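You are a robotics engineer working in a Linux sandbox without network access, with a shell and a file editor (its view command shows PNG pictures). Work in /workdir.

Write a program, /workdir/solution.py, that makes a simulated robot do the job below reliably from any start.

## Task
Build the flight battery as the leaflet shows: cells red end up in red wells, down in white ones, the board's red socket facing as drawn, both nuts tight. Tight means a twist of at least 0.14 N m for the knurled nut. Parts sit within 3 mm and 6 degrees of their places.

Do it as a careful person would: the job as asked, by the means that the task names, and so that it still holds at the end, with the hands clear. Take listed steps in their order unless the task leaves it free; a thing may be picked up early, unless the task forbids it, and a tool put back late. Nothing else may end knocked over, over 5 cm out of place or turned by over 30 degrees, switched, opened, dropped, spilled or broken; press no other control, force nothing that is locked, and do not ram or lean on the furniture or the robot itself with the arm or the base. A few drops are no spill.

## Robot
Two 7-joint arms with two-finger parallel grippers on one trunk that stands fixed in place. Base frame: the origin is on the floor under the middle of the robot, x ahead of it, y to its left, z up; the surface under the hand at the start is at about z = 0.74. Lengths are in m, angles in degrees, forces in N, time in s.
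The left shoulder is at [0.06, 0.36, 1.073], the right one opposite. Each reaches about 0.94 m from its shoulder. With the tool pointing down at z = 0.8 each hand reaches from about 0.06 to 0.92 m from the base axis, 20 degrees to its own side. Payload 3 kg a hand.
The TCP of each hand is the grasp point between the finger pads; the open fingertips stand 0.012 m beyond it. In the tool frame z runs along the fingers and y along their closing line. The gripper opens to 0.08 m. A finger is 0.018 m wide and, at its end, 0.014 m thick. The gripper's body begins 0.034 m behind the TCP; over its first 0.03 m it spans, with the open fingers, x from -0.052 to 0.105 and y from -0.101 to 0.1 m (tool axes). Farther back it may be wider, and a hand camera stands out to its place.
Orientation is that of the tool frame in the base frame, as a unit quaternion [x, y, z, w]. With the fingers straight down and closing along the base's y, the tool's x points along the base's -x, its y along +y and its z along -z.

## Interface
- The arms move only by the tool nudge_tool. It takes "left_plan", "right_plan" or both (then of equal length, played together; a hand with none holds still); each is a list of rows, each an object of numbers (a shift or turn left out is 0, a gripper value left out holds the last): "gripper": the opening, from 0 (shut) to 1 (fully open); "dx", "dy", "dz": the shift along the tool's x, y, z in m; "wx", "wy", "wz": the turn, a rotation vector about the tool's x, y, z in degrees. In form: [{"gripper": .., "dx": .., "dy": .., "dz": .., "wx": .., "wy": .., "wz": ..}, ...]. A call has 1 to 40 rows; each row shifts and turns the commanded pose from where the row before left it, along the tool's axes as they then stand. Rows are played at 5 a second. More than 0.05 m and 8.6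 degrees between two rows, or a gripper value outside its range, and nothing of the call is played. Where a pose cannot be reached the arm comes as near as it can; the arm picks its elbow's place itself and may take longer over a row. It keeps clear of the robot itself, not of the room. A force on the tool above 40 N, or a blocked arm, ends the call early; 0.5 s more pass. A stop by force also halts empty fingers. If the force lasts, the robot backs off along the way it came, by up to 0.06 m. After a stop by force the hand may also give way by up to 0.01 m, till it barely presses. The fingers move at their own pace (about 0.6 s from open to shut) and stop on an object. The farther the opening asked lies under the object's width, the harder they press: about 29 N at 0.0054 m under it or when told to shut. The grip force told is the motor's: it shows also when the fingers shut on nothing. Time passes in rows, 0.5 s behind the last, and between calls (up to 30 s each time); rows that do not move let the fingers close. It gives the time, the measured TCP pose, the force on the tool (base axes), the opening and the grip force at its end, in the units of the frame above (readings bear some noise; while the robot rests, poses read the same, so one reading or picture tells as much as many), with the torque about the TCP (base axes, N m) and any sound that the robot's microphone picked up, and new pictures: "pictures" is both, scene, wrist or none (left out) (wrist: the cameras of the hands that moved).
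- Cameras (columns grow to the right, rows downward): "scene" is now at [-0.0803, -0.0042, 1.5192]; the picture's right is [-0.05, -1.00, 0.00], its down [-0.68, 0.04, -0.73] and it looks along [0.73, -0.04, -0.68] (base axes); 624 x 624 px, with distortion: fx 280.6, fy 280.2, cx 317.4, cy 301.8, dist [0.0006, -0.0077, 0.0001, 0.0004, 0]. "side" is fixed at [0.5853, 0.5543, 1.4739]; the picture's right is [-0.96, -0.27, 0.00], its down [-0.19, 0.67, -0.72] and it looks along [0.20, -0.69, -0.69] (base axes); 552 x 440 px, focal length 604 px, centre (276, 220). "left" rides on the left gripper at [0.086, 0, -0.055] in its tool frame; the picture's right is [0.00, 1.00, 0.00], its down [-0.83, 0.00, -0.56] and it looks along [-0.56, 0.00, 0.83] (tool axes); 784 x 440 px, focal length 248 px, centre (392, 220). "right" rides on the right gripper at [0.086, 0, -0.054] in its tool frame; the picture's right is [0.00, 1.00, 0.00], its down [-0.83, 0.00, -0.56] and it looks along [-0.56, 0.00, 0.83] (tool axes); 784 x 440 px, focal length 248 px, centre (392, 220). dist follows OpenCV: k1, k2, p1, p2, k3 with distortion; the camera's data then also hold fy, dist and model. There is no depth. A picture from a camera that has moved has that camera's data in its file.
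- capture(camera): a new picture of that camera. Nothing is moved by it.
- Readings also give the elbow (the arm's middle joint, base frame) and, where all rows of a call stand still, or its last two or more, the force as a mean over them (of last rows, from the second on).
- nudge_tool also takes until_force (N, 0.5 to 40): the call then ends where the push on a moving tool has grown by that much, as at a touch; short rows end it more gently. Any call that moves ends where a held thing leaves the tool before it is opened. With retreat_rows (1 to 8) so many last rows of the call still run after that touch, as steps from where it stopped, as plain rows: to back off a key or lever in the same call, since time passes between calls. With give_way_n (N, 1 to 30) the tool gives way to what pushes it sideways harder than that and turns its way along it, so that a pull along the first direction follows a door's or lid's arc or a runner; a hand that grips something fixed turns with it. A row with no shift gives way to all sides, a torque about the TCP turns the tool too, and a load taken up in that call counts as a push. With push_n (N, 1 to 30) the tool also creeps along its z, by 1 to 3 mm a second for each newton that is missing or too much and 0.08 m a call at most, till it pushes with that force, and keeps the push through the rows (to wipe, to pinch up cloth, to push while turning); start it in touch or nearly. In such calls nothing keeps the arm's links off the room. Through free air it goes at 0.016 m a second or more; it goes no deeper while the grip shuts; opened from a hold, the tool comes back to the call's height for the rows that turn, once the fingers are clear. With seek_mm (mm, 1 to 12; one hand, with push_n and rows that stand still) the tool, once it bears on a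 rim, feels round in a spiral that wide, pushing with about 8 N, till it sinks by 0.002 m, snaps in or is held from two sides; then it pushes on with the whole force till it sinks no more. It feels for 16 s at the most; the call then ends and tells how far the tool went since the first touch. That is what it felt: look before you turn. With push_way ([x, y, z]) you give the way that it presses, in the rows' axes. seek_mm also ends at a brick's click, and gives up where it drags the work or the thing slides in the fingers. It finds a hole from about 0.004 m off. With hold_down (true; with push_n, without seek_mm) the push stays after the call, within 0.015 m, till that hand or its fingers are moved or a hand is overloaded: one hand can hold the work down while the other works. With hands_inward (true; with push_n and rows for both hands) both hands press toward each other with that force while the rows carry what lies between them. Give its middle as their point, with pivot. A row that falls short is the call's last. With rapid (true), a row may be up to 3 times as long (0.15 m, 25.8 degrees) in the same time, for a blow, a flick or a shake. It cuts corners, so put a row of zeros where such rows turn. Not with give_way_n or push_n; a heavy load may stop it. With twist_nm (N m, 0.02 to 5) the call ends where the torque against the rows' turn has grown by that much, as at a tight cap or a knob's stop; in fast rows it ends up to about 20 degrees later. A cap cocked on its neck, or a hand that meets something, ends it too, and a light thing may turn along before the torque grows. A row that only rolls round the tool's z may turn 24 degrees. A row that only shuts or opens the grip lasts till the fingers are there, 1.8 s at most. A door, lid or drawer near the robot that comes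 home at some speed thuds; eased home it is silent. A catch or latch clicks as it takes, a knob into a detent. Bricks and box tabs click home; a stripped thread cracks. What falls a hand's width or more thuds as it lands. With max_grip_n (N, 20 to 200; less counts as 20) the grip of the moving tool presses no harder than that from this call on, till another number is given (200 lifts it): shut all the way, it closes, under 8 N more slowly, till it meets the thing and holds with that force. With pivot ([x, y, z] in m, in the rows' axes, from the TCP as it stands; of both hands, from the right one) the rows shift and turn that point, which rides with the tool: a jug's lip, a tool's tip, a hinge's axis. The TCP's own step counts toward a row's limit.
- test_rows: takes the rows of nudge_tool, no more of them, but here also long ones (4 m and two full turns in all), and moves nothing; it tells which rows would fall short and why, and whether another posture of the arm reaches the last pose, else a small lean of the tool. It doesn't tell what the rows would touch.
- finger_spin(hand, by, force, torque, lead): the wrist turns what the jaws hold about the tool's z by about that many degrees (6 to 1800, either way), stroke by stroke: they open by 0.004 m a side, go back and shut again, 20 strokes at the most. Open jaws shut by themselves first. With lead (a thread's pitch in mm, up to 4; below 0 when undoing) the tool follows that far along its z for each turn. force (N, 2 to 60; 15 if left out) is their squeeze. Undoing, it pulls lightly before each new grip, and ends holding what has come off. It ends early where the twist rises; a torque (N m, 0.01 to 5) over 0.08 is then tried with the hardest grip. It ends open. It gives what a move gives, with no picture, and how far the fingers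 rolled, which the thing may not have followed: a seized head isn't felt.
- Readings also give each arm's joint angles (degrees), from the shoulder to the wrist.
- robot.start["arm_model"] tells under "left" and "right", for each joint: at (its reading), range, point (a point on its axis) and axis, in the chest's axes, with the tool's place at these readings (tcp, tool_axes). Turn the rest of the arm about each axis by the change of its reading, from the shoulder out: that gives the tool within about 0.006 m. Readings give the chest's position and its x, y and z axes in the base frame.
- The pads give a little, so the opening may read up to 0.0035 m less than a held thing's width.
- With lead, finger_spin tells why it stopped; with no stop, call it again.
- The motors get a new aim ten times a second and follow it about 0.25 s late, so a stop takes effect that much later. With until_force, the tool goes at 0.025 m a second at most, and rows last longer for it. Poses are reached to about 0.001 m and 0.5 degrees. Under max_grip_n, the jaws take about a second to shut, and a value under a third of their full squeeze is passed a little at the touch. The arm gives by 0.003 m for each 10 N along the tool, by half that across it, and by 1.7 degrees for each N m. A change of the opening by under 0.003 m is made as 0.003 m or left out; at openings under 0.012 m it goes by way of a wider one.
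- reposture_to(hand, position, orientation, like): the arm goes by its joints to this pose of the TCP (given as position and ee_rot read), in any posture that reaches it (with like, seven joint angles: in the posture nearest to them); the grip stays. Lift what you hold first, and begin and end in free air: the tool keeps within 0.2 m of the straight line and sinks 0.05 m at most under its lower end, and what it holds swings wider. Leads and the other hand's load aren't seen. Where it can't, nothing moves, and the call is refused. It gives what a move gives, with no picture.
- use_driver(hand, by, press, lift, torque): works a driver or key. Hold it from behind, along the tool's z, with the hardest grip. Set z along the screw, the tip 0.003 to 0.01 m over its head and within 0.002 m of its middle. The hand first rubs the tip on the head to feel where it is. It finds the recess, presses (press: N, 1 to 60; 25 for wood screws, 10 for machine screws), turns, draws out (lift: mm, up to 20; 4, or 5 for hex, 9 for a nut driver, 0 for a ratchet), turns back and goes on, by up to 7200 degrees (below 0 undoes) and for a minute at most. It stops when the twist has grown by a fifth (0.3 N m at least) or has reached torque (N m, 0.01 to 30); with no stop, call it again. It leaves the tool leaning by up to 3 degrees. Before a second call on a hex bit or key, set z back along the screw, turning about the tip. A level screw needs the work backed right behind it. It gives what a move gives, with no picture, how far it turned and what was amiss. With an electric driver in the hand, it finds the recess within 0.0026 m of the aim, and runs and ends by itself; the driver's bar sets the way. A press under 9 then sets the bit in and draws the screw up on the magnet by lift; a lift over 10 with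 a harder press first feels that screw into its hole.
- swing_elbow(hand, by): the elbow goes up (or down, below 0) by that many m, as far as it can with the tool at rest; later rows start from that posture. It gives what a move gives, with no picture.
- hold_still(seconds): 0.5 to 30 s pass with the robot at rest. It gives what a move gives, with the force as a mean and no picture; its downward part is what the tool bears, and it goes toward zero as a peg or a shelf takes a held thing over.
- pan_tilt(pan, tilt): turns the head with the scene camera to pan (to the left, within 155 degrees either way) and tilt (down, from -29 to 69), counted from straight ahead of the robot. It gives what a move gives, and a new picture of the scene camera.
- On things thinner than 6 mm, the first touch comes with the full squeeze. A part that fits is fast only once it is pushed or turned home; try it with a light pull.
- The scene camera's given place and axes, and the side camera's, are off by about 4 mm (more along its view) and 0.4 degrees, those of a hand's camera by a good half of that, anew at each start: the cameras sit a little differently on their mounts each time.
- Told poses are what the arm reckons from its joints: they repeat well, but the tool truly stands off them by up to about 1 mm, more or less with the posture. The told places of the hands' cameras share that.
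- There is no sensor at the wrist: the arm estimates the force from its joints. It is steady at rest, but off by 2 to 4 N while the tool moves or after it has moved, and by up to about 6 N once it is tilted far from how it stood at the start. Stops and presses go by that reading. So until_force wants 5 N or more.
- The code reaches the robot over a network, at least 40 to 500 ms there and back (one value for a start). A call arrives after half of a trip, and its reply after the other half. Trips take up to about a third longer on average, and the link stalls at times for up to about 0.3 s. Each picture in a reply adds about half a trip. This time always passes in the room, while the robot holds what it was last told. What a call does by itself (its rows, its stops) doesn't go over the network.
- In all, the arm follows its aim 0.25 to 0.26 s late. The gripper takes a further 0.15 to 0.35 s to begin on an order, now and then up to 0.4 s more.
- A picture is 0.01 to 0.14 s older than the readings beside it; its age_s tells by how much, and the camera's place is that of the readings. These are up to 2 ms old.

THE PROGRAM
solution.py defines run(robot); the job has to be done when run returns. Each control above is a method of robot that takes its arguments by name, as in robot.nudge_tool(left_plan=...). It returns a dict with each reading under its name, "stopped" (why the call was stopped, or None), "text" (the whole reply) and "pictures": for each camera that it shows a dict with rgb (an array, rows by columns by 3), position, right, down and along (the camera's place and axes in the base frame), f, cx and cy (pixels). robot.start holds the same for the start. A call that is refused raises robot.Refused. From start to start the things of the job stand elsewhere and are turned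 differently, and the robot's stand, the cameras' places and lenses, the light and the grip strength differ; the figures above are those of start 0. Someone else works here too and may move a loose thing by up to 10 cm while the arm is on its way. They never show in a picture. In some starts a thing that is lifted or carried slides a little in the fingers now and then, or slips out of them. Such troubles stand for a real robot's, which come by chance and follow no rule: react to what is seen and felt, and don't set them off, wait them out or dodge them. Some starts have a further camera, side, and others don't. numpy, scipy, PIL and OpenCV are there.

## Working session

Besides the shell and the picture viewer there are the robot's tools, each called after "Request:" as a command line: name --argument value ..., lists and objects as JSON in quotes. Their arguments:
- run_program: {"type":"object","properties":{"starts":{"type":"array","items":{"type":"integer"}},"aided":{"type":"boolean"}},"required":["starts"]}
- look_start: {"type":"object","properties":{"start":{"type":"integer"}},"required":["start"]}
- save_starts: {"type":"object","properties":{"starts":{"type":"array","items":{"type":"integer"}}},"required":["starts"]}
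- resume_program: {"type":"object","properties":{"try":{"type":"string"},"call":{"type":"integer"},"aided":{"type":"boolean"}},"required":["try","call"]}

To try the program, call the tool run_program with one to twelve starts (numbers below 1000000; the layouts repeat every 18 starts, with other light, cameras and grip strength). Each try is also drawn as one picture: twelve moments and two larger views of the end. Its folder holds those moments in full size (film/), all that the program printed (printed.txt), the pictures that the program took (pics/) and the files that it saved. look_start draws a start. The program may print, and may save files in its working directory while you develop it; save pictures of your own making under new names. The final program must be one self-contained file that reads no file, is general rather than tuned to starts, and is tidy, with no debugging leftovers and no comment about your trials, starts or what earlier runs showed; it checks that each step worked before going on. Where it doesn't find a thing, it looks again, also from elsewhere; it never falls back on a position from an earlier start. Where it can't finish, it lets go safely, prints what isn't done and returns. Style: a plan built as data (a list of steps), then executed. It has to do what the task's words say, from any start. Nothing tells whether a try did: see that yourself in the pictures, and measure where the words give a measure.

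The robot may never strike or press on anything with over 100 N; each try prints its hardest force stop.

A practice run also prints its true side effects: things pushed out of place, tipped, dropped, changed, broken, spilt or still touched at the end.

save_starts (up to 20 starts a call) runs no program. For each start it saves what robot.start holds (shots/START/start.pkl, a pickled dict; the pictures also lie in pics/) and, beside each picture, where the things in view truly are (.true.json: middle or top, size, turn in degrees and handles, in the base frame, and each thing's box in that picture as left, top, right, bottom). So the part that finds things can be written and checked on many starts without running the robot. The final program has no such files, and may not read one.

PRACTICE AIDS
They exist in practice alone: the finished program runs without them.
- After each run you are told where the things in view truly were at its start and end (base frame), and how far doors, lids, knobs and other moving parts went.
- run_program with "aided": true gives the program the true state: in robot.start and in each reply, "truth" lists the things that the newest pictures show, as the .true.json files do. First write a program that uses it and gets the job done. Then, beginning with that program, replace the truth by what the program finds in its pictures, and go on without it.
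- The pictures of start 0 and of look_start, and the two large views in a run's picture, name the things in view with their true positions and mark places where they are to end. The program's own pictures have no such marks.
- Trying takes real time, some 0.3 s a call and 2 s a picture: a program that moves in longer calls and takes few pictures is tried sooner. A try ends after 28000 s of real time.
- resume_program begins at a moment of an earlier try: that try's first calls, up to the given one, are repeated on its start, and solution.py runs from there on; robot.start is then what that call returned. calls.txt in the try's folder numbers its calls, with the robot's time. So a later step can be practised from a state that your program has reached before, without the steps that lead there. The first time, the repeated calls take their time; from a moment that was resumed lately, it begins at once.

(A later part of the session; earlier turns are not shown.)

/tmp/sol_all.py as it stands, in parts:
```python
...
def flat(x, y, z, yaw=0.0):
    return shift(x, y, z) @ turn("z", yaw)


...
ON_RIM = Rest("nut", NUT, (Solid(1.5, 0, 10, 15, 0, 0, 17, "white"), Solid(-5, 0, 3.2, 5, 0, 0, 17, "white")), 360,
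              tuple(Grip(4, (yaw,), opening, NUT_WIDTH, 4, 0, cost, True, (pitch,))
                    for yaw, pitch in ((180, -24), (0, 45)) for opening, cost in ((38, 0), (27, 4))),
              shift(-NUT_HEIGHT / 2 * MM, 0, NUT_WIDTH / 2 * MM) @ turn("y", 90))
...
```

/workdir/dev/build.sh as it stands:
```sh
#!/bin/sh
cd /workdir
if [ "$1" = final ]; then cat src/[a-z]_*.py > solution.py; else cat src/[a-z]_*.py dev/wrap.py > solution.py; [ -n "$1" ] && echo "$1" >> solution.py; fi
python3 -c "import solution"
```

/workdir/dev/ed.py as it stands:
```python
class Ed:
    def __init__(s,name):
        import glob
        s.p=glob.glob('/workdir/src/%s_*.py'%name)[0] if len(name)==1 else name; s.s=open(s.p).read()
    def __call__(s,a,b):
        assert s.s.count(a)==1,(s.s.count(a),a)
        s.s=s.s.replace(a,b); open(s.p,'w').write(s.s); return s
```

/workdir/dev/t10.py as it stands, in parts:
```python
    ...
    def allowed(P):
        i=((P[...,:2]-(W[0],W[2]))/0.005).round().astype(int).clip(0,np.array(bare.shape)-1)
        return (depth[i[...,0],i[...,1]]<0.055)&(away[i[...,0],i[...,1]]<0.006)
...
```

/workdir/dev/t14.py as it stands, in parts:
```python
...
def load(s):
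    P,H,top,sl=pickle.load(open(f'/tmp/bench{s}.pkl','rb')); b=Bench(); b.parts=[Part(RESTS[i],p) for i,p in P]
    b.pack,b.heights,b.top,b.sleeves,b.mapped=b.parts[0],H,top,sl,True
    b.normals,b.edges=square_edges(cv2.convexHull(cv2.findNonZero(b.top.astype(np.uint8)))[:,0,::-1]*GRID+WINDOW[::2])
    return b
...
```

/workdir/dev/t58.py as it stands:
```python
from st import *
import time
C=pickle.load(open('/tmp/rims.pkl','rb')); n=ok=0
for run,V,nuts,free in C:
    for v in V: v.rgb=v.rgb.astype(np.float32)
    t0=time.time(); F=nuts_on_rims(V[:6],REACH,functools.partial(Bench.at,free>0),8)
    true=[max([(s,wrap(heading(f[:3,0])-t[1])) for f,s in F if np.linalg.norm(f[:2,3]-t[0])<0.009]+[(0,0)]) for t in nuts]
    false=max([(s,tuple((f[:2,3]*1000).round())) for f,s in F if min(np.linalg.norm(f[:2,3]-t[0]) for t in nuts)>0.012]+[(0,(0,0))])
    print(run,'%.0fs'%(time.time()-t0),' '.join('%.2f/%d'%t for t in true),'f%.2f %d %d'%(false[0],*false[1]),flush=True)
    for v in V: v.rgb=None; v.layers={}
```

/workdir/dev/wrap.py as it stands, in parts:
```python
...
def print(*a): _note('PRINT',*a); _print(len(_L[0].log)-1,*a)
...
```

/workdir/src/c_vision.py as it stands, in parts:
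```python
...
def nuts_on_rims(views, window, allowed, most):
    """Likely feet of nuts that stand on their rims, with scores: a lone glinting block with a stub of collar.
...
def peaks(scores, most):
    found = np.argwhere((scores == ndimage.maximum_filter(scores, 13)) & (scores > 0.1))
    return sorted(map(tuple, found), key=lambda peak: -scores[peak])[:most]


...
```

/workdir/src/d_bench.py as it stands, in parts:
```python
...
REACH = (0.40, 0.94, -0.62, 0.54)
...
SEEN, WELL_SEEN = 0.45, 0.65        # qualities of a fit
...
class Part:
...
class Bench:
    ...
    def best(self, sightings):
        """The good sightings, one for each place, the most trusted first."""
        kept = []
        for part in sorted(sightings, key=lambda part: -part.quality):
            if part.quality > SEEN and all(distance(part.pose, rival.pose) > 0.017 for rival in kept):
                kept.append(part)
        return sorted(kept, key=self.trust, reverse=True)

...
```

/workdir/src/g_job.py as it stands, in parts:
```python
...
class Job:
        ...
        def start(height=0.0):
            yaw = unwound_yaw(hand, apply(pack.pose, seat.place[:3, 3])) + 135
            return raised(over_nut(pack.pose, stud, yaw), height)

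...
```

```bash
cd /workdir/dev; python3 - <<'E'
from ed import Ed
c=Ed('c')
c("def nuts_on_rims(views, window, allowed, most):","def nuts_on_rims(views, window, allowed):")
c("""    return [(flat(*points[peak], yaws[which[peak]]), best[peak] * alone[peak])
            for peak in peaks(best * allowed(points), most)]
""","""    return [(flat(*points[peak], yaws[which[peak]]), best[peak] * alone[peak])
            for peak in peaks(best * allowed(points), 80) if best[peak] * alone[peak] > 0.15]
""")
d=Ed('d')
d("""                feet = nuts_on_rims(masked, REACH, functools.partial(self.at, free > 0), 8)
                found = [Part(ON_RIM, foot @ ON_RIM.lie, SEEN + score / 2) for foot, score in feet if score > 0.12]
""","""                found = [Part(ON_RIM, foot @ ON_RIM.lie, SEEN + score / 2)
                         for foot, score in nuts_on_rims(masked, REACH, functools.partial(self.at, free > 0))]
""")
E
./build.sh; sed -i 's/free>0),8)/free>0))/' t58.py; timeout 570 python3 t58.py
```

```text
032_start0 3s 0.85/5 0.66/-4 f0.26 637 117
032_start1 3s 0.68/-1 0.74/4 f0.30 784 62
032_start2 3s 0.25/-1 0.67/-14 f0.23 731 137
032_start4 2s 0.62/0 0.26/0 f0.17 888 -215
032_start5 3s 0.67/16 0.79/0 f0.20 737 329
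032_start6 2s 0.54/-13 0.63/3 f0.00 0 0
032_start7 2s 0.59/6 0.78/11 f0.19 713 131
032_start9 2s 0.45/5 f0.57 723 -89
032_start11 3s 0.75/-1 0.70/-2 f0.23 766 218
032_start13 2s 0.42/-5 0.66/0 f0.24 662 228
032_start14 3s 0.64/0 1.04/1 f0.33 657 124
032_start16 3s 0.89/-5 0.38/0 f0.38 454 -99
93a 3s 0.83/6 f0.56 654 -261
93b 2s 0.28/-4 0.36/-2 f0.18 559 -118
103 2s 0.59/-12 f0.19 743 -13
033_start0 3s 0.77/-4 0.79/-1 f0.25 637 116
033_start1 3s 0.70/1 0.33/-178 f0.24 785 62
033_start2 3s 0.58/1 0.44/12 f0.23 729 138
033_start5 3s 0.76/0 0.98/-4 f0.23 737 329
033_start6 3s 0.98/-1 0.76/-6 f0.00 0 0
033_start7 2s 0.60/-4 0.99/0 f0.16 617 -322
033_start11 3s 0.79/0 0.96/-1 f0.21 766 161
033_start14 3s 0.84/0 0.92/-1 f0.42 657 124
```

```bash
cd /workdir/dev; ./build.sh
```

```text
(no output)
```

Request:
run_program --starts '[108,109,110,111,112,113,114,115,116,117,118,119]' --aided true

```text
start 108: the program ran to its end; ended at 838 s after 337 calls; force stops 0; side effects: none; picture: runs/034_start108/film.png
truly, at the start (base frame, m): 
truly, at the end (base frame, m): pack base middle [0.636, 0.223, 0.78], turned 93.0 degrees; flight cell middle [0.655, 0.2, 0.777], turned -142.0 degrees; flight cell middle [0.62, 0.199, 0.777], turned -28.0 degrees; flight cell middle [0.652, 0.248, 0.777], turned 53.0 degrees; flight cell middle [0.619, 0.223, 0.777], turned 117.0 degrees; flight cell middle [0.653, 0.224, 0.777], turned 106.0 degrees; flight cell middle [0.617, 0.247, 0.777], turned 164.0 degrees; cell spacer middle [0.636, 0.223, 0.805], turned -87.0 degrees; contact board middle [0.636, 0.223, 0.82], turned 93.0 degrees; knurled nut middle [0.638, 0.175, 0.82], turned 155.0 degrees; knurled nut middle [0.634, 0.271, 0.82], turned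 -89.0 degrees; receiver middle [0.72, -0.425, 0.767], turned -90.0 degrees; timer cover middle [0.725, -0.6, 0.78], turned -90.0 degrees; card holder middle [0.72, -0.425, 0.747], turned -90.0 degrees
84 cell red end down in the well at (24, 17.5): the right hand can't put the cell in as it holds it
337 The flight battery is built.

start 109: the program ran to its end; ended at 760 s after 338 calls; force stops 0; side effects: none; picture: runs/034_start109/film.png
truly, at the start (base frame, m): pack base middle [0.584, -0.148, 0.78], turned -87.0 degrees; flight cell middle [0.592, 0.131, 0.772], turned -107.0 degrees; flight cell middle [0.727, 0.078, 0.776], turned -35.0 degrees; flight cell middle [0.765, 0.123, 0.776], turned 15.0 degrees; flight cell middle [0.769, 0.081, 0.776], turned 65.0 degrees; flight cell middle [0.807, 0.127, 0.776], turned 115.0 degrees; flight cell middle [0.81, 0.085, 0.776], turned 165.0 degrees; cell spacer middle [0.817, -0.363, 0.746], turned -118.0 degrees; contact board middle [0.754, -0.176, 0.748], turned -100.0 degrees; knurled nut middle [0.673, -0.404, 0.746], turned -98.0 degrees; knurled nut middle [0.651, -0.14, 0.746], turned -93.0 degrees; cell holder middle [0.767, 0.102, 0.748], turned -85.0 degrees; receiver middle [0.72, -0.525, 0.767], turned -90.0 degrees
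truly, at the end (base frame, m): pack base middle [0.63, 0.001, 0.78], turned -100.0 degrees; flight cell middle [0.617, 0.028, 0.777], turned -131.0 degrees; flight cell middle [0.613, 0.004, 0.777], turned -76.0 degrees; flight cell middle [0.609, -0.02, 0.777], turned -43.0 degrees; flight cell middle [0.647, -0.002, 0.777], turned -5.0 degrees; flight cell middle [0.651, 0.022, 0.777], turned 75.0 degrees; flight cell middle [0.643, -0.026, 0.777], turned -105.0 degrees; cell spacer middle [0.63, 0.001, 0.805], turned -100.0 degrees; contact board middle [0.63, 0.001, 0.82], turned -99.0 degrees; knurled nut middle [0.638, 0.048, 0.82], turned 139.0 degrees; knurled nut middle [0.622, -0.046, 0.82], turned -75.0 degrees; receiver middle [0.72, -0.525, 0.767], turned -90.0 degrees; card holder middle [0.72, -0.525, 0.747], turned -90.0 degrees; timer cover middle [0.725, -0.7, 0.78], turned -90.0 degrees
96 spacer: the fingers met something on their way to the spacer
338 The flight battery is built.

start 110: the program ran to its end; ended at 678 s after 317 calls; force stops 0; side effects: none; picture: runs/034_start110/film.png
truly, at the start (base frame, m): pack base middle [0.631, -0.038, 0.78], turned 138.0 degrees; flight cell middle [0.752, 0.134, 0.776], turned -69.0 degrees; flight cell middle [0.767, 0.095, 0.776], turned -19.0 degrees; flight cell middle [0.791, 0.15, 0.776], turned 31.0 degrees; flight cell middle [0.806, 0.11, 0.776], turned 81.0 degrees; flight cell middle [0.83, 0.165, 0.776], turned 131.0 degrees; flight cell middle [0.846, 0.126, 0.776], turned -179.0 degrees; cell spacer middle [0.797, -0.016, 0.746], turned -96.0 degrees; contact board middle [0.737, -0.311, 0.748], turned 10.0 degrees; knurled nut middle [0.631, -0.238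, 0.746], turned -96.0 degrees; knurled nut middle [0.579, -0.236, 0.746], turned -33.0 degrees; cell holder middle [0.799, 0.13, 0.748], turned -69.0 degrees; receiver middle [0.72, -0.525, 0.767], turned -90.0 degrees
truly, at the end (base frame, m): pack base middle [0.629, -0.001, 0.78], turned 98.0 degrees; flight cell middle [0.643, 0.025, 0.777], turned -93.0 degrees; flight cell middle [0.646, 0.002, 0.777], turned -42.0 degrees; flight cell middle [0.65, -0.022, 0.777], turned 68.0 degrees; flight cell middle [0.612, -0.003, 0.777], turned 18.0 degrees; flight cell middle [0.615, -0.027, 0.777], turned 80.0 degrees; flight cell middle [0.608, 0.021, 0.777], turned -84.0 degrees; cell spacer middle [0.629, -0.001, 0.806], turned -82.0 degrees; contact board middle [0.629, -0.001, 0.82], turned 98.0 degrees; knurled nut middle [0.622, 0.047, 0.82], turned -41.0 degrees; knurled nut middle [0.635, -0.048, 0.82], turned -136.0 degrees; receiver middle [0.72, -0.525, 0.767], turned -90.0 degrees; card holder middle [0.72, -0.525, 0.747], turned -90.0 degrees; timer cover middle [0.725, -0.7, 0.78], turned -90.0 degrees
317 The flight battery is built.

start 111: the program ran to its end; ended at 792 s after 330 calls; force stops 0; side effects: none; picture: runs/034_start111/film.png
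truly, at the start (base frame, m): pack base middle [0.787, -0.146, 0.78], turned 11.0 degrees; flight cell middle [0.559, 0.038, 0.772], turned 50.0 degrees; flight cell middle [0.744, 0.13, 0.776], turned -53.0 degrees; flight cell middle [0.795, 0.161, 0.776], turned -3.0 degrees; flight cell middle [0.785, 0.121, 0.776], turned 47.0 degrees; flight cell middle [0.835, 0.152, 0.776], turned 97.0 degrees; flight cell middle [0.826, 0.111, 0.776], turned 147.0 degrees; cell spacer middle [0.813, -0.314, 0.746], turned 125.0 degrees; contact board middle [0.734, 0.022, 0.748], turned -169.0 degrees; knurled nut middle [0.617, -0.196, 0.746], turned -105.0 degrees; knurled nut middle [0.66, -0.261, 0.746], turned 164.0 degrees; cell holder middle [0.79, 0.141, 0.748], turned -103.0 degrees
truly, at the end (base frame, m): pack base middle [0.71, -0.118, 0.78], turned 104.0 degrees; flight cell middle [0.733, -0.137, 0.777], turned 70.0 degrees; flight cell middle [0.727, -0.113, 0.777], turned -67.0 degrees; flight cell middle [0.721, -0.09, 0.777], turned -110.0 degrees; flight cell middle [0.693, -0.122, 0.777], turned 16.0 degrees; flight cell middle [0.698, -0.145, 0.777], turned -9.0 degrees; flight cell middle [0.687, -0.098, 0.777], turned -53.0 degrees; cell spacer middle [0.71, -0.117, 0.805], turned 104.0 degrees; contact board middle [0.709, -0.117, 0.82], turned 104.0 degrees; knurled nut middle [0.721, -0.164, 0.82], turned 160.0 degrees; knurled nut middle [0.698, -0.071, 0.82], turned -147.0 degrees; receiver middle [0.72, -0.525, 0.767], turned -90.0 degrees; card holder middle [0.72, -0.525, 0.747], turned -90.0 degrees; timer cover middle [0.725, -0.7, 0.78], turned -90.0 degrees
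24 cell red end up in the well at (-24, -17.5): the cell slipped out of the right hand
330 The flight battery is built.

start 112: the program ran to its end; ended at 787 s after 337 calls; force stops 0; side effects: none; picture: runs/034_start112/film.png
truly, at the start (base frame, m): pack base middle [0.644, 0.171, 0.78], turned 28.0 degrees; flight cell middle [0.667, 0.013, 0.776], turned -107.0 degrees; flight cell middle [0.655, -0.027, 0.776], turned -57.0 degrees; flight cell middle [0.707, 0.001, 0.776], turned -7.0 degrees; flight cell middle [0.695, -0.039, 0.776], turned 43.0 degrees; flight cell middle [0.747, -0.011, 0.776], turned 93.0 degrees; flight cell middle [0.735, -0.051, 0.776], turned 143.0 degrees; cell spacer middle [0.725, -0.194, 0.746], turned -104.0 degrees; contact board middle [0.681, -0.38, 0.748], turned 21.0 degrees; knurled nut middle [0.627, -0.193, 0.746], turned -16.0 degrees; knurled nut middle [0.619, -0.288, 0.746], turned -63.0 degrees; cell holder middle [0.701, -0.019, 0.748], turned -107.0 degrees; receiver middle [0.72, -0.525, 0.767], turned -90.0 degrees; card holder middle [0.72, -0.525, 0.747], turned -90.0 degrees
truly, at the end (base frame, m): pack base middle [0.615, 0.138, 0.78], turned 90.0 degrees; flight cell middle [0.632, 0.161, 0.777], turned -122.0 degrees; flight cell middle [0.632, 0.138, 0.777], turned -73.0 degrees; flight cell middle [0.632, 0.114, 0.777], turned -35.0 degrees; flight cell middle [0.597, 0.138, 0.777], turned 11.0 degrees; flight cell middle [0.597, 0.114, 0.777], turned 107.0 degrees; flight cell middle [0.597, 0.162, 0.777], turned -153.0 degrees; cell spacer middle [0.615, 0.138, 0.806], turned -90.0 degrees; contact board middle [0.615, 0.138, 0.82], turned 90.0 degrees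; knurled nut middle [0.615, 0.09, 0.82], turned -121.0 degrees; knurled nut middle [0.615, 0.186, 0.82], turned -49.0 degrees; receiver middle [0.72, -0.525, 0.767], turned -90.0 degrees; card holder middle [0.72, -0.525, 0.747], turned -90.0 degrees; timer cover middle [0.725, -0.7, 0.78], turned -90.0 degrees
123 screw nut 1 on: the nut slipped out of the right hand
337 The flight battery is built.

start 113: the program ran to its end; ended at 961 s after 417 calls; force stops 0; side effects: none; picture: runs/034_start113/film.png
truly, at the start (base frame, m): pack base middle [0.814, 0.15, 0.78], turned 12.0 degrees; flight cell middle [0.758, 0.33, 0.776], turned -78.0 degrees; flight cell middle [0.767, 0.289, 0.776], turned -28.0 degrees; flight cell middle [0.799, 0.339, 0.776], turned 22.0 degrees; flight cell middle [0.808, 0.298, 0.776], turned 72.0 degrees; flight cell middle [0.84, 0.347, 0.776], turned 122.0 degrees; flight cell middle [0.849, 0.306, 0.776], turned 172.0 degrees; cell spacer middle [0.606, 0.167, 0.746], turned 178.0 degrees; contact board middle [0.716, -0.091, 0.748], turned -92.0 degrees; knurled nut middle [0.616, -0.022, 0.746], turned -167.0 degrees; knurled nut middle [0.709, -0.003, 0.746], turned 145.0 degrees; receiver middle [0.72, -0.325, 0.767], turned -90.0 degrees; card holder middle [0.72, -0.325, 0.747], turned -90.0 degrees; timer cover middle [0.725, -0.5, 0.78], turned -90.0 degrees
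truly, at the end (base frame, m): pack base middle [0.734, 0.105, 0.78], turned 77.0 degrees; flight cell middle [0.757, 0.125, 0.777], turned -137.0 degrees; flight cell middle [0.751, 0.101, 0.777], turned -71.0 degrees; flight cell middle [0.745, 0.078, 0.777], turned 40.0 degrees; flight cell middle [0.717, 0.109, 0.777], turned -2.0 degrees; flight cell middle [0.712, 0.086, 0.777], turned 64.0 degrees; flight cell middle [0.723, 0.133, 0.777], turned -131.0 degrees; cell spacer middle [0.734, 0.105, 0.805], turned 77.0 degrees; contact board middle [0.734, 0.106, 0.82], turned 76.0 degrees; knurled nut middle [0.745, 0.152, 0.82], turned 165.0 degrees; knurled nut middle [0.723, 0.059, 0.82], turned -41.0 degrees; timer cover middle [0.725, -0.5, 0.78], turned -90.0 degrees; receiver middle [0.72, -0.325, 0.767], turned -90.0 degrees; card holder middle [0.72, -0.325, 0.747], turned -90.0 degrees; cell holder middle [0.804, 0.318, 0.748], turned -78.0 degrees; lap timer leaflet middle [1.014, -0.5, 0.873], turned -90.0 degrees
16 set up the base: the base has moved
105 cell red end down in the well at (24, 17.5): the right hand can't put the cell in as it holds it
369 tighten nut 2: the fingers missed the nut
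417 The flight battery is built.

start 114: the program ran to its end; ended at 693 s after 316 calls; force stops 0; side effects: none; picture: runs/034_start114/film.png
truly, at the start (base frame, m): 
truly, at the end (base frame, m): pack base middle [0.704, -0.032, 0.78], turned 100.0 degrees; flight cell middle [0.725, -0.053, 0.777], turned -130.0 degrees; flight cell middle [0.721, -0.029, 0.777], turned -66.0 degrees; flight cell middle [0.717, -0.005, 0.777], turned 62.0 degrees; flight cell middle [0.687, -0.035, 0.777], turned 21.0 degrees; flight cell middle [0.691, -0.059, 0.777], turned 86.0 degrees; flight cell middle [0.683, -0.011, 0.777], turned -115.0 degrees; cell spacer middle [0.703, -0.032, 0.805], turned -80.0 degrees; contact board middle [0.703, -0.032, 0.82], turned 100.0 degrees; knurled nut middle [0.712, -0.079, 0.82], turned -174.0 degrees; knurled nut middle [0.696, 0.015, 0.82], turned -171.0 degrees; receiver middle [0.72, -0.425, 0.767], turned -90.0 degrees; timer cover middle [0.725, -0.6, 0.78], turned -90.0 degrees; card holder middle [0.72, -0.425, 0.747], turned -90.0 degrees; cell holder middle [0.681, 0.202, 0.748], turned -95.0 degrees
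316 The flight battery is built.

start 115: the program ran to its end; ended at 740 s after 344 calls; force stops 0; side effects: none; picture: runs/034_start115/film.png
truly, at the start (base frame, m): 
truly, at the end (base frame, m): pack base middle [0.72, 0.015, 0.78], turned -117.0 degrees; flight cell middle [0.715, 0.044, 0.777], turned -165.0 degrees; flight cell middle [0.746, 0.028, 0.777], turned -84.0 degrees; flight cell middle [0.693, 0.002, 0.777], turned -64.0 degrees; flight cell middle [0.735, 0.007, 0.777], turned -15.0 degrees; flight cell middle [0.704, 0.023, 0.777], turned 64.0 degrees; flight cell middle [0.724, -0.014, 0.777], turned -170.0 degrees; cell spacer middle [0.72, 0.015, 0.805], turned 63.0 degrees; contact board middle [0.72, 0.015, 0.82], turned -117.0 degrees; knurled nut middle [0.742, 0.058, 0.82], turned -93.0 degrees; knurled nut middle [0.698, -0.028, 0.82], turned 98.0 degrees; receiver middle [0.72, -0.475, 0.767], turned -90.0 degrees; card holder middle [0.72, -0.475, 0.747], turned -90.0 degrees; timer cover middle [0.725, -0.65, 0.78], turned -90.0 degrees; cell holder middle [0.655, 0.157, 0.748], turned -78.0 degrees
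287 tighten nut 2: the fingers missed the nut
344 The flight battery is built.

start 116: the program ran to its end; ended at 844 s after 340 calls; force stops 0; side effects: none; picture: runs/034_start116/film.png
truly, at the start (base frame, m): 
truly, at the end (base frame, m): pack base middle [0.631, -0.001, 0.78], turned 90.0 degrees; flight cell middle [0.649, -0.025, 0.777], turned -141.0 degrees; flight cell middle [0.614, -0.025, 0.777], turned -84.0 degrees; flight cell middle [0.648, 0.023, 0.777], turned 48.0 degrees; flight cell middle [0.614, -0.001, 0.777], turned 11.0 degrees; flight cell middle [0.649, -0.001, 0.777], turned 75.0 degrees; flight cell middle [0.613, 0.023, 0.777], turned -139.0 degrees; cell spacer middle [0.631, -0.001, 0.805], turned 91.0 degrees; contact board middle [0.631, -0.001, 0.82], turned 91.0 degrees; knurled nut middle [0.631, 0.047, 0.82], turned -22.0 degrees; knurled nut middle [0.631, -0.049, 0.82], turned 152.0 degrees; receiver middle [0.72, -0.425, 0.767], turned -90.0 degrees; timer cover middle [0.725, -0.6, 0.78], turned -90.0 degrees; card holder middle [0.72, -0.425, 0.747], turned -90.0 degrees; cell holder middle [0.719, 0.26, 0.748], turned -82.0 degrees
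66 cell red end down in the well at (-24, 17.5): the cell slipped out of the left hand
340 The flight battery is built.

start 117: the program ran to its end; ended at 739 s after 317 calls; force stops 0; side effects: none; picture: runs/034_start117/film.png
truly, at the start (base frame, m): 
truly, at the end (base frame, m): pack base middle [0.634, 0.005, 0.78], turned -87.0 degrees; flight cell middle [0.651, 0.006, 0.777], turned -98.0 degrees; flight cell middle [0.649, 0.03, 0.777], turned -50.0 degrees; flight cell middle [0.618, -0.02, 0.777], turned -44.0 degrees; flight cell middle [0.615, 0.028, 0.777], turned 108.0 degrees; flight cell middle [0.616, 0.004, 0.777], turned 100.0 degrees; flight cell middle [0.653, -0.018, 0.777], turned -134.0 degrees; cell spacer middle [0.634, 0.005, 0.805], turned 93.0 degrees; contact board middle [0.633, 0.005, 0.82], turned -87.0 degrees; knurled nut middle [0.631, 0.053, 0.82], turned -31.0 degrees; knurled nut middle [0.636, -0.043, 0.82], turned 131.0 degrees; receiver middle [0.72, -0.475, 0.767], turned -90.0 degrees; card holder middle [0.72, -0.475, 0.747], turned -90.0 degrees; timer cover middle [0.725, -0.65, 0.78], turned -90.0 degrees
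317 The flight battery is built.

start 118: the program ran to its end; ended at 806 s after 353 calls; force stops 0; side effects: none; picture: runs/034_start118/film.png
truly, at the start (base frame, m): pack base middle [0.783, 0.12, 0.78], turned -75.0 degrees; flight cell middle [0.587, 0.289, 0.772], turned -53.0 degrees; flight cell middle [0.723, 0.272, 0.776], turned -71.0 degrees; flight cell middle [0.78, 0.286, 0.776], turned -21.0 degrees; flight cell middle [0.759, 0.25, 0.776], turned 29.0 degrees; flight cell middle [0.816, 0.265, 0.776], turned 79.0 degrees; flight cell middle [0.795, 0.229, 0.776], turned 129.0 degrees; cell spacer middle [0.763, -0.038, 0.746], turned -22.0 degrees; contact board middle [0.647, -0.198, 0.748], turned 172.0 degrees; knurled nut middle [0.632, -0.031, 0.746], turned -101.0 degrees; knurled nut middle [0.651, 0.166, 0.746], turned -7.0 degrees
truly, at the end (base frame, m): pack base middle [0.678, 0.044, 0.78], turned -119.0 degrees; flight cell middle [0.675, 0.073, 0.777], turned -85.0 degrees; flight cell middle [0.705, 0.057, 0.777], turned -130.0 degrees; flight cell middle [0.694, 0.036, 0.777], turned -152.0 degrees; flight cell middle [0.682, 0.014, 0.777], turned -26.0 degrees; flight cell middle [0.663, 0.052, 0.777], turned 5.0 degrees; flight cell middle [0.652, 0.031, 0.777], turned 84.0 degrees; cell spacer middle [0.678, 0.044, 0.805], turned -118.0 degrees; contact board middle [0.678, 0.044, 0.82], turned -118.0 degrees; knurled nut middle [0.655, 0.002, 0.82], turned -136.0 degrees; knurled nut middle [0.701, 0.086, 0.82], turned 156.0 degrees; timer cover middle [0.725, -0.5, 0.78], turned -90.0 degrees; receiver middle [0.72, -0.325, 0.767], turned -90.0 degrees; card holder middle [0.72, -0.325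, 0.747], turned -90.0 degrees; cell holder middle [0.769, 0.268, 0.748], turned -122.0 degrees; lap timer leaflet middle [1.014, -0.5, 0.873], turned -90.0 degrees
22 cell red end up in the well at (-24, -17.5): the cell slipped out of the left hand
353 The flight battery is built.

start 119: the program ran to its end; ended at 219 s after 95 calls; force stops 0; side effects: pack cell6 is still touched; picture: runs/034_start119/film.png
truly, at the start (base frame, m): 
truly, at the end (base frame, m): pack base middle [0.645, 0.151, 0.78], turned -90.0 degrees; flight cell middle [0.628, 0.175, 0.777], turned -136.0 degrees; flight cell middle [0.628, 0.151, 0.777], turned -70.0 degrees; flight cell middle [0.628, 0.127, 0.777], turned -36.0 degrees; flight cell middle [0.662, 0.151, 0.777], turned -15.0 degrees; flight cell middle [0.663, 0.175, 0.777], turned 65.0 degrees; flight cell middle [0.6, -0.079, 0.948], turned 180.0 degrees; cell spacer middle [0.813, -0.077, 0.746], turned 167.0 degrees; contact board middle [0.695, -0.037, 0.748], turned -89.0 degrees; knurled nut middle [0.583, 0.004, 0.746], turned -76.0 degrees; knurled nut middle [0.672, -0.12, 0.746], turned -92.0 degrees; receiver middle [0.72, -0.325, 0.767], turned -90.0 degrees; card holder middle [0.72, -0.325, 0.747], turned -90.0 degrees; cell holder middle [0.828, 0.19, 0.748], turned -90.0 degrees; timer cover middle [0.725, -0.5, 0.78], turned -90.0 degrees
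83 cell red end down in the well at (24, 17.5): the left arm fell short
85 cell red end down in the well at (24, 17.5): the left arm fell short
87 cell red end down in the well at (24, 17.5): the left arm fell short
88 cell red end down in the well at (24, 17.5): the left arm fell short
89 cell red end down in the well at (24, 17.5): the left arm fell short
90 cell red end down in the well at (24, 17.5): the left arm fell short
91 cell red end down in the well at (24, 17.5): the left arm fell short
92 cell red end down in the well at (24, 17.5): the left arm fell short
93 cell red end down in the well at (24, 17.5): the left arm fell short
94 cell red end down in the well at (24, 17.5): the left arm fell short
95 Not done: cell red end down in the well at (24, 17.5); spacer; board; screw nut 1 on; screw nut 2 on; tighten nut 1; tighten nut 2; hands clear
```

```bash
cd /workdir/dev; cat n.sh; ./n.sh 034_start119 72 95 170; python3 - <<'E'
import pickle,numpy as np
L=pickle.load(open('/workdir/runs/034_start119/log.pkl','rb'))
for i in range(72,96):
    e=L[i]; a=e['args']
    print(i,e['call'],{k:(len(v) if isinstance(v,list) else v) for k,v in a.items()},e['left_position'],e['left_joint angles'],'|',e['right_position'],e['right_joint angles'],e['stopped'])
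E
```

```text
#!/bin/sh
awk -v a=$2 -v b=$3 '$1>=a && $1<=b' /workdir/runs/$1/notes.txt | grep -v "guarded . free" | cut -c1-${4:-180}
  72   locate cell q0.77 n92/1  [869.7 169.1 776.5] y0.0 t[-0. -0.] moved [-1.2  0.3 -0.1] ERR [-0.3  0.1] foot 0.0 yaw 160.0 tilt 0
  72  grasp left cell 1 x 0.0 w 18.0 tips 46 yaw 345 pitch -24
  75  took w 17.3 N 33.5
  76   measure l cell q0.81 n76/6 [11.1 -0.1 27. ] moved [-0.7 -0.1  0.4] [ 0.  -0.9 -0. ] z 950.1 ERR [-0.5 -0.1] foot -19.4 yaw 180.0 tilt 90
  80  took w 17.5 N 33.0
  83    text left hand out of reach, approached as far as the arm can: row 6 (row 6: joint 6, 7 at its end (1 is at the shoulder); short by 0.007 m and 1.0 degrees)
  83 PRINT cell red end down in the well at (24, 17.5): the left arm fell short
  85    text left hand out of reach, approached as far as the arm can: row 2 (row 2: joint 6, 7 at its end (1 is at the shoulder); short by 0.013 m and 1.0 degrees)
  85 PRINT cell red end down in the well at (24, 17.5): the left arm fell short
  87    text left hand out of reach, approached as far as the arm can: row 2 (row 2: joint 6, 7 at its end (1 is at the shoulder); short by 0.013 m and 1.0 degrees)
  87 PRINT cell red end down in the well at (24, 17.5): the left arm fell short
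  88    text left hand out of reach, approached as far as the arm can: row 2 (row 2: joint 6, 7 at its end (1 is at the shoulder); short by 0.034 m and 7.0 degrees)
  88 PRINT cell red end down in the well at (24, 17.5): the left arm fell short
  89    text left hand out of reach, approached as far as the arm can: row 2 (row 2: joint 6, 7 at its end (1 is at the shoulder); short by 0.034 m and 7.0 degrees)
  89 PRINT cell red end down in the well at (24, 17.5): the left arm fell short
  90    text left hand out of reach, approached as far as the arm can: row 2 (row 2: joint 6, 7 at its end (1 is at the shoulder); short by 0.034 m and 7.0 degrees)
  90 PRINT cell red end down in the well at (24, 17.5): the left arm fell short
  91    text left hand out of reach, approached as far as the arm can: row 2 (row 2: joint 6, 7 at its end (1 is at the shoulder); short by 0.033 m and 7.0 degrees)
  91 PRINT cell red end down in the well at (24, 17.5): the left arm fell short
  92    text left hand out of reach, approached as far as the arm can: row 2 (row 2: joint 6, 7 at its end (1 is at the shoulder); short by 0.033 m and 7.0 degrees)
  92 PRINT cell red end down in the well at (24, 17.5): the left arm fell short
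  93    text left hand out of reach, approached as far as the arm can: row 2 (row 2: joint 6, 7 at its end (1 is at the shoulder); short by 0.033 m and 7.0 degrees)
  93 PRINT cell red end down in the well at (24, 17.5): the left arm fell short
  94    text left hand out of reach, approached as far as the arm can: row 2 (row 2: joint 6, 7 at its end (1 is at the shoulder); short by 0.033 m and 7.0 degrees)
  94 PRINT cell red end down in the well at (24, 17.5): the left arm fell short
  95    text left hand out of reach, approached as far as the arm can: row 2 (row 2: joint 6, 7 at its end (1 is at the shoulder); short by 0.033 m and 7.0 degrees)
  95 PRINT Not done: cell red end down in the well at (24, 17.5); spacer; board; screw nut 1 on; screw nut 2 on; tighten nut 1; tighten nut 2; hands clear
72 nudge_tool {'left_plan': 15, 'pictures': 'wrist'} [0.8713, 0.168, 0.8553] [15.2, 58.0, -2.8, 68.6, 6.3, 29.5, -5.6] | [0.6395, -0.46, 1.0695] [-4.5, 7.0, -5.5, 109.9, 0.9, 63.1, -10.6] None
73 nudge_tool {'left_plan': 1, 'pictures': 'none'} [0.8697, 0.1688, 0.854] [15.5, 57.7, -3.1, 69.2, 6.0, 29.3, -5.4] | [0.6394, -0.46, 1.0695] [-4.5, 7.0, -5.5, 109.9, 0.9, 63.1, -10.6] None
74 nudge_tool {'left_plan': 10, 'pictures': 'none', 'until_force': 9.0} [0.8697, 0.1688, 0.8055] [15.2, 63.4, -2.7, 66.2, 6.0, 26.6, -5.5] | [0.6394, -0.46, 1.0695] [-4.5, 7.0, -5.5, 109.9, 0.9, 63.1, -10.6] None
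75 nudge_tool {'left_plan': 1, 'pictures': 'none'} [0.8696, 0.1688, 0.8056] [15.4, 63.4, -3.0, 66.2, 6.0, 26.6, -4.8] | [0.6394, -0.46, 1.0695] [-4.5, 7.0, -5.5, 109.9, 0.9, 63.1, -10.6] None
76 nudge_tool {'left_plan': 27, 'pictures': 'wrist'} [0.5989, -0.0499, 0.9498] [-30.2, 98.7, 65.5, 106.2, -82.5, -32.6, 44.6] | [0.6394, -0.46, 1.0695] [-4.5, 7.0, -5.5, 109.9, 0.9, 63.1, -10.6] None
77 nudge_tool {'right_plan': 1, 'pictures': 'none'} [0.599, -0.0498, 0.9498] [-30.2, 98.7, 65.5, 106.2, -82.5, -32.5, 44.6] | [0.6395, -0.46, 1.0695] [-4.5, 7.0, -5.5, 109.9, 0.9, 63.1, -10.6] None
78 nudge_tool {'right_plan': 13, 'pictures': 'none'} [0.599, -0.0496, 0.9498] [-30.2, 98.7, 65.5, 106.3, -82.4, -32.6, 44.6] | [0.6002, -0.1739, 0.9507] [-12.1, 29.1, 10.4, 120.1, 85.3, 87.3, -58.6] None
79 nudge_tool {'right_plan': 14, 'pictures': 'none', 'until_force': 9.0} [0.5989, -0.0498, 0.9498] [-30.2, 98.7, 65.5, 106.2, -82.4, -32.6, 44.6] | [0.5998, -0.1044, 0.9491] [-7.4, 29.9, 14.2, 119.3, 90.3, 81.4, -58.8] None
80 nudge_tool {'right_plan': 1, 'pictures': 'none'} [0.5991, -0.0498, 0.9493] [-30.2, 98.7, 65.5, 106.2, -82.4, -32.5, 44.6] | [0.5998, -0.1045, 0.9495] [-7.4, 29.9, 14.2, 119.3, 90.3, 81.5, -58.8] None
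81 nudge_tool {'left_plan': 1, 'pictures': 'none'} [0.5991, -0.0497, 0.9502] [-30.2, 98.6, 65.5, 106.4, -82.2, -32.5, 44.5] | [0.5997, -0.1045, 0.9489] [-7.4, 29.9, 14.2, 119.3, 90.3, 81.3, -58.8] None
82 nudge_tool {'left_plan': 4, 'pictures': 'none'} [0.5736, 0.0147, 0.9379] [-41.7, 98.6, 61.9, 115.7, -88.9, -32.4, 46.1] | [0.5999, -0.1044, 0.9489] [-7.4, 29.9, 14.2, 119.3, 90.3, 81.3, -58.8] None
83 nudge_tool {'left_plan': 15, 'pictures': 'none'} [0.5983, 0.1797, 0.9852] [-48.9, 46.4, 51.8, 113.3, -123.0, -32.7, 118.3] | [0.5999, -0.1042, 0.9485] [-7.4, 29.9, 14.2, 119.3, 90.3, 81.3, -58.9] None
84 nudge_tool {'left_plan': 1, 'pictures': 'none'} [0.5974, 0.1797, 0.9853] [-48.9, 46.3, 51.8, 113.3, -123.1, -32.8, 118.3] | [0.5998, -0.1042, 0.9485] [-7.4, 30.0, 14.2, 119.3, 90.3, 81.3, -58.9] None
85 nudge_tool {'left_plan': 3, 'pictures': 'none'} [0.5968, 0.179, 0.996] [-49.4, 44.5, 52.4, 114.0, -122.1, -33.0, 119.0] | [0.5999, -0.1041, 0.9485] [-7.4, 30.0, 14.2, 119.3, 90.3, 81.3, -58.8] None
86 nudge_tool {'left_plan': 1, 'pictures': 'none'} [0.5968, 0.179, 0.996] [-49.4, 44.5, 52.4, 114.0, -122.1, -33.0, 118.9] | [0.5998, -0.1042, 0.9485] [-7.4, 29.9, 14.2, 119.3, 90.3, 81.3, -58.9] None
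87 nudge_tool {'left_plan': 3, 'pictures': 'none'} [0.5954, 0.178, 1.0063] [-50.5, 43.0, 53.6, 115.0, -121.0, -32.7, 118.7] | [0.5999, -0.1043, 0.9485] [-7.4, 29.9, 14.2, 119.3, 90.3, 81.3, -58.9] None
88 nudge_tool {'left_plan': 10, 'pictures': 'none'} [0.5955, 0.1806, 1.0066] [-50.2, 42.2, 53.0, 114.9, -121.3, -33.1, 119.3] | [0.5998, -0.104, 0.9485] [-7.4, 30.0, 14.2, 119.3, 90.3, 81.3, -58.8] None
89 nudge_tool {'left_plan': 10, 'pictures': 'none'} [0.5952, 0.1833, 1.0067] [-51.0, 41.8, 53.4, 115.6, -120.9, -32.5, 118.6] | [0.5998, -0.1041, 0.9486] [-7.4, 30.0, 14.2, 119.3, 90.3, 81.3, -58.8] None
90 nudge_tool {'left_plan': 10, 'pictures': 'none'} [0.5947, 0.1852, 1.0064] [-50.7, 41.2, 52.9, 115.5, -121.2, -32.8, 119.1] | [0.5997, -0.1041, 0.9486] [-7.4, 30.0, 14.2, 119.3, 90.3, 81.3, -58.8] None
91 nudge_tool {'left_plan': 10, 'pictures': 'none'} [0.5947, 0.1873, 1.0064] [-51.1, 40.6, 53.0, 115.9, -121.0, -32.4, 119.2] | [0.5998, -0.1043, 0.9486] [-7.4, 29.9, 14.2, 119.3, 90.3, 81.3, -58.9] None
92 nudge_tool {'left_plan': 10, 'pictures': 'none'} [0.5941, 0.1894, 1.0065] [-50.9, 40.0, 52.5, 115.9, -121.3, -32.8, 119.7] | [0.5997, -0.1042, 0.9486] [-7.4, 29.9, 14.2, 119.3, 90.3, 81.3, -58.9] None
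93 nudge_tool {'left_plan': 10, 'pictures': 'none'} [0.5943, 0.1924, 1.0066] [-51.1, 39.3, 52.4, 116.2, -121.1, -32.5, 119.8] | [0.5997, -0.1043, 0.9486] [-7.4, 29.9, 14.2, 119.3, 90.3, 81.3, -58.9] None
94 nudge_tool {'left_plan': 10, 'pictures': 'none'} [0.5934, 0.1943, 1.0066] [-51.4, 38.9, 52.4, 116.5, -121.2, -32.4, 119.5] | [0.5997, -0.1042, 0.9486] [-7.4, 30.0, 14.2, 119.3, 90.3, 81.3, -58.9] None
95 nudge_tool {'left_plan': 10, 'pictures': 'none'} [0.5933, 0.1965, 1.006] [-51.7, 38.3, 52.4, 116.9, -121.0, -32.1, 119.6] | [0.5997, -0.1042, 0.9486] [-7.4, 29.9, 14.2, 119.3, 90.3, 81.3, -58.9] None
```

View /workdir/runs/034_start119/film.png

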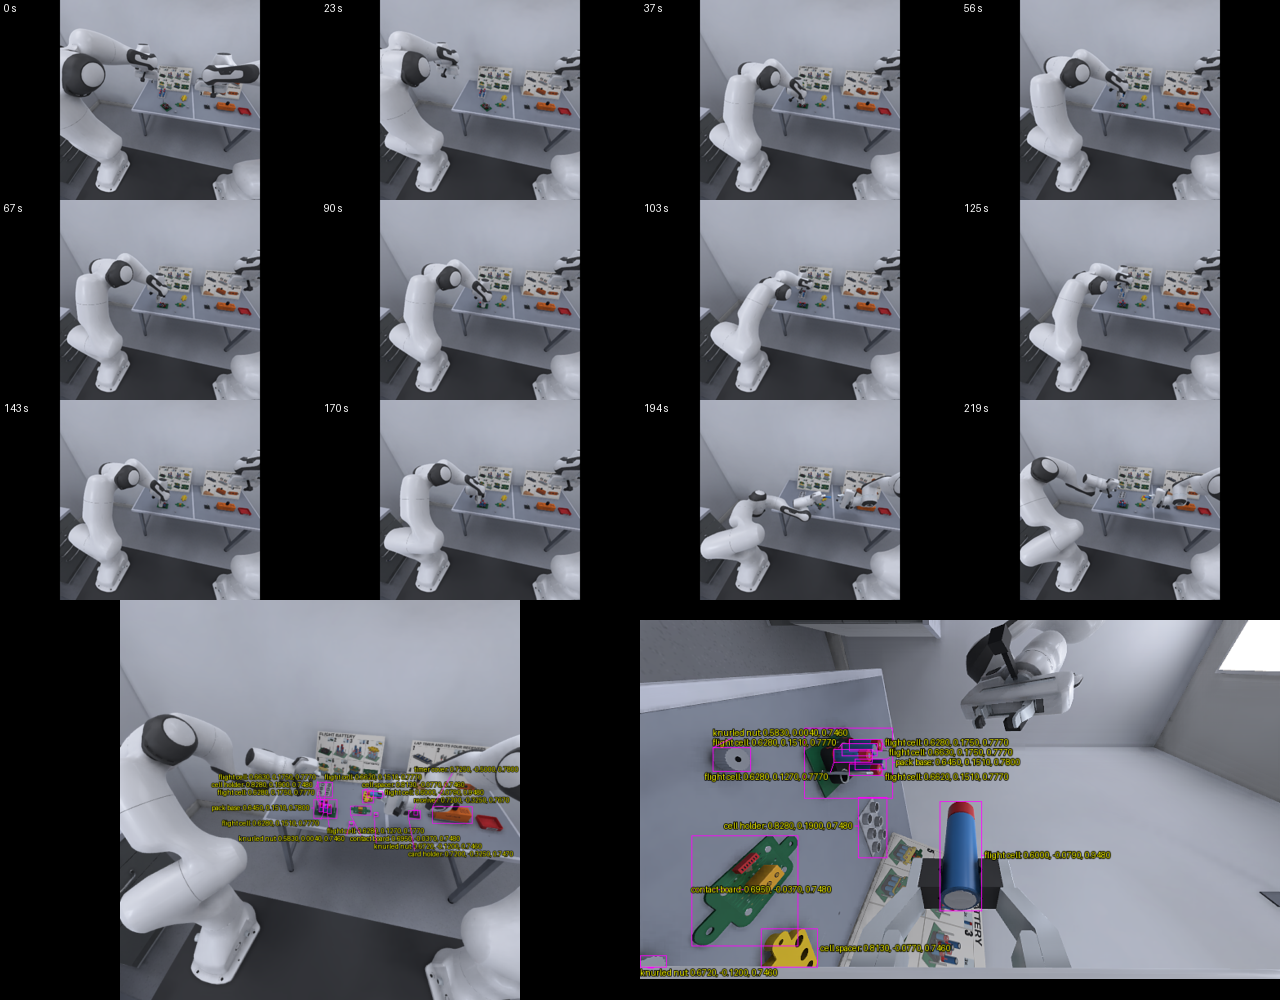

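```bash
cd /workdir/dev; cat > t59.py <<'E'
import pickle,numpy as np,glob,sys
st=pickle.load(open(glob.glob('/workdir/shots/1/start.pkl')[0],'rb'))
print([ (j['range']) for j in st['arm_model']['left']['joints']] if 'joints' in st['arm_model']['left'] else st['arm_model']['left'])
for d in sorted(glob.glob('/workdir/runs/03[014]_*')):
    L=pickle.load(open(d+'/log.pkl','rb')); out=[]
    for h in ('left','right'):
        J=np.array([e[h+'_joint angles'] for e in L]); i=J[:,5].argmin()
        if J[i,5]<12: out.append('%s %d %s %s'%(h,i,J[i].round().astype(int).tolist(),np.round(L[i][h+'_position'],2)))
    n=sum('out of reach' in e.get('text','') for e in L)
    if out or n: print(d.split('/')[-1],int(d.split('start')[-1])%18,n,' | '.join(out))
E
python3 t59.py
```

```text
{'at': [12.84, -13.68, 6.67, 138.46, 1.86, 55.42, 18.0], 'range': [[-164.0, 164.0], [-99.0, 99.0], [-164.0, 164.0], [6.0, 174.0], [-164.0, 164.0], [-33.0, 179.0], [-209.0, 119.0]], 'point': [[0.06, 0.36, 0.0], [0.06, 0.36, 0.0], [-0.0129, 0.3766, 0.307], [0.0626, 0.3496, 0.3264], [0.4058, 0.2336, 0.1746], [0.4058, 0.2336, 0.1746], [0.4889, 0.2063, 0.0672]], 'axis': [[0.0, 0.0, -1.0], [0.2223, 0.975, 0.0], [0.2307, -0.0526, -0.9716], [0.3308, 0.9433, 0.0275], [-0.7795, 0.2567, 0.5715], [0.3133, 0.9496, 0.0008], [0.0042, -0.0022, 1.0]], 'slides': [False, False, False, False, False, False, False], 'tcp': [0.4885, 0.2065, -0.0328], 'tool_axes': [[-1.0, 0.0046, 0.0042], [0.0046, 1.0, 0.0022], [-0.0042, 0.0022, -1.0]]}
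030_start85 13 0 left 19 [-6, 37, 16, 122, -7, 1, -17] [0.68 0.22 0.81]
030_start91 1 0 left 77 [-33, 91, 84, 111, 56, 7, -69] [ 0.6  -0.09  0.95]
030_start94 4 0 right 366 [-4, 53, 49, 110, 34, 0, -92] [0.59 0.09 0.83]
031_start100 10 0 right 191 [4, 43, 32, 106, 82, 8, -124] [0.64 0.   0.83]
031_start101 11 0 left 85 [-40, 98, 88, 115, 73, 2, -96] [ 0.6  -0.05  0.95]
031_start102 12 0 left 267 [-4, 40, 37, 114, 76, 12, -126] [0.62 0.03 0.83]
031_start103 13 0 left 19 [-5, 37, 16, 122, -5, 0, -18] [0.68 0.22 0.81]
031_start106 16 0 right 136 [80, 34, -37, 137, 20, -4, 31] [ 0.52 -0.04  0.82]
031_start98 8 0 right 259 [-14, 45, 46, 114, 71, 4, -124] [ 0.63 -0.05  0.83]
034_start109 1 0 left 80 [-34, 93, 85, 112, 54, 6, -68] [ 0.6  -0.09  0.95] | right 242 [-22, 49, 51, 118, 35, 12, -105] [ 0.62 -0.05  0.83]
034_start110 2 0 left 195 [-35, 62, 57, 119, -22, 9, -63] [0.62 0.05 0.83]
034_start111 3 0 left 245 [-11, 67, 50, 94, -26, 8, -44] [ 0.69 -0.07  0.83]
034_start118 10 0 right 278 [-7, 50, 45, 106, 66, -1, -115] [ 0.66 -0.    0.83]
034_start119 11 11 left 88 [-50, 42, 53, 115, -121, -33, 119] [0.6  0.18 1.01]
```

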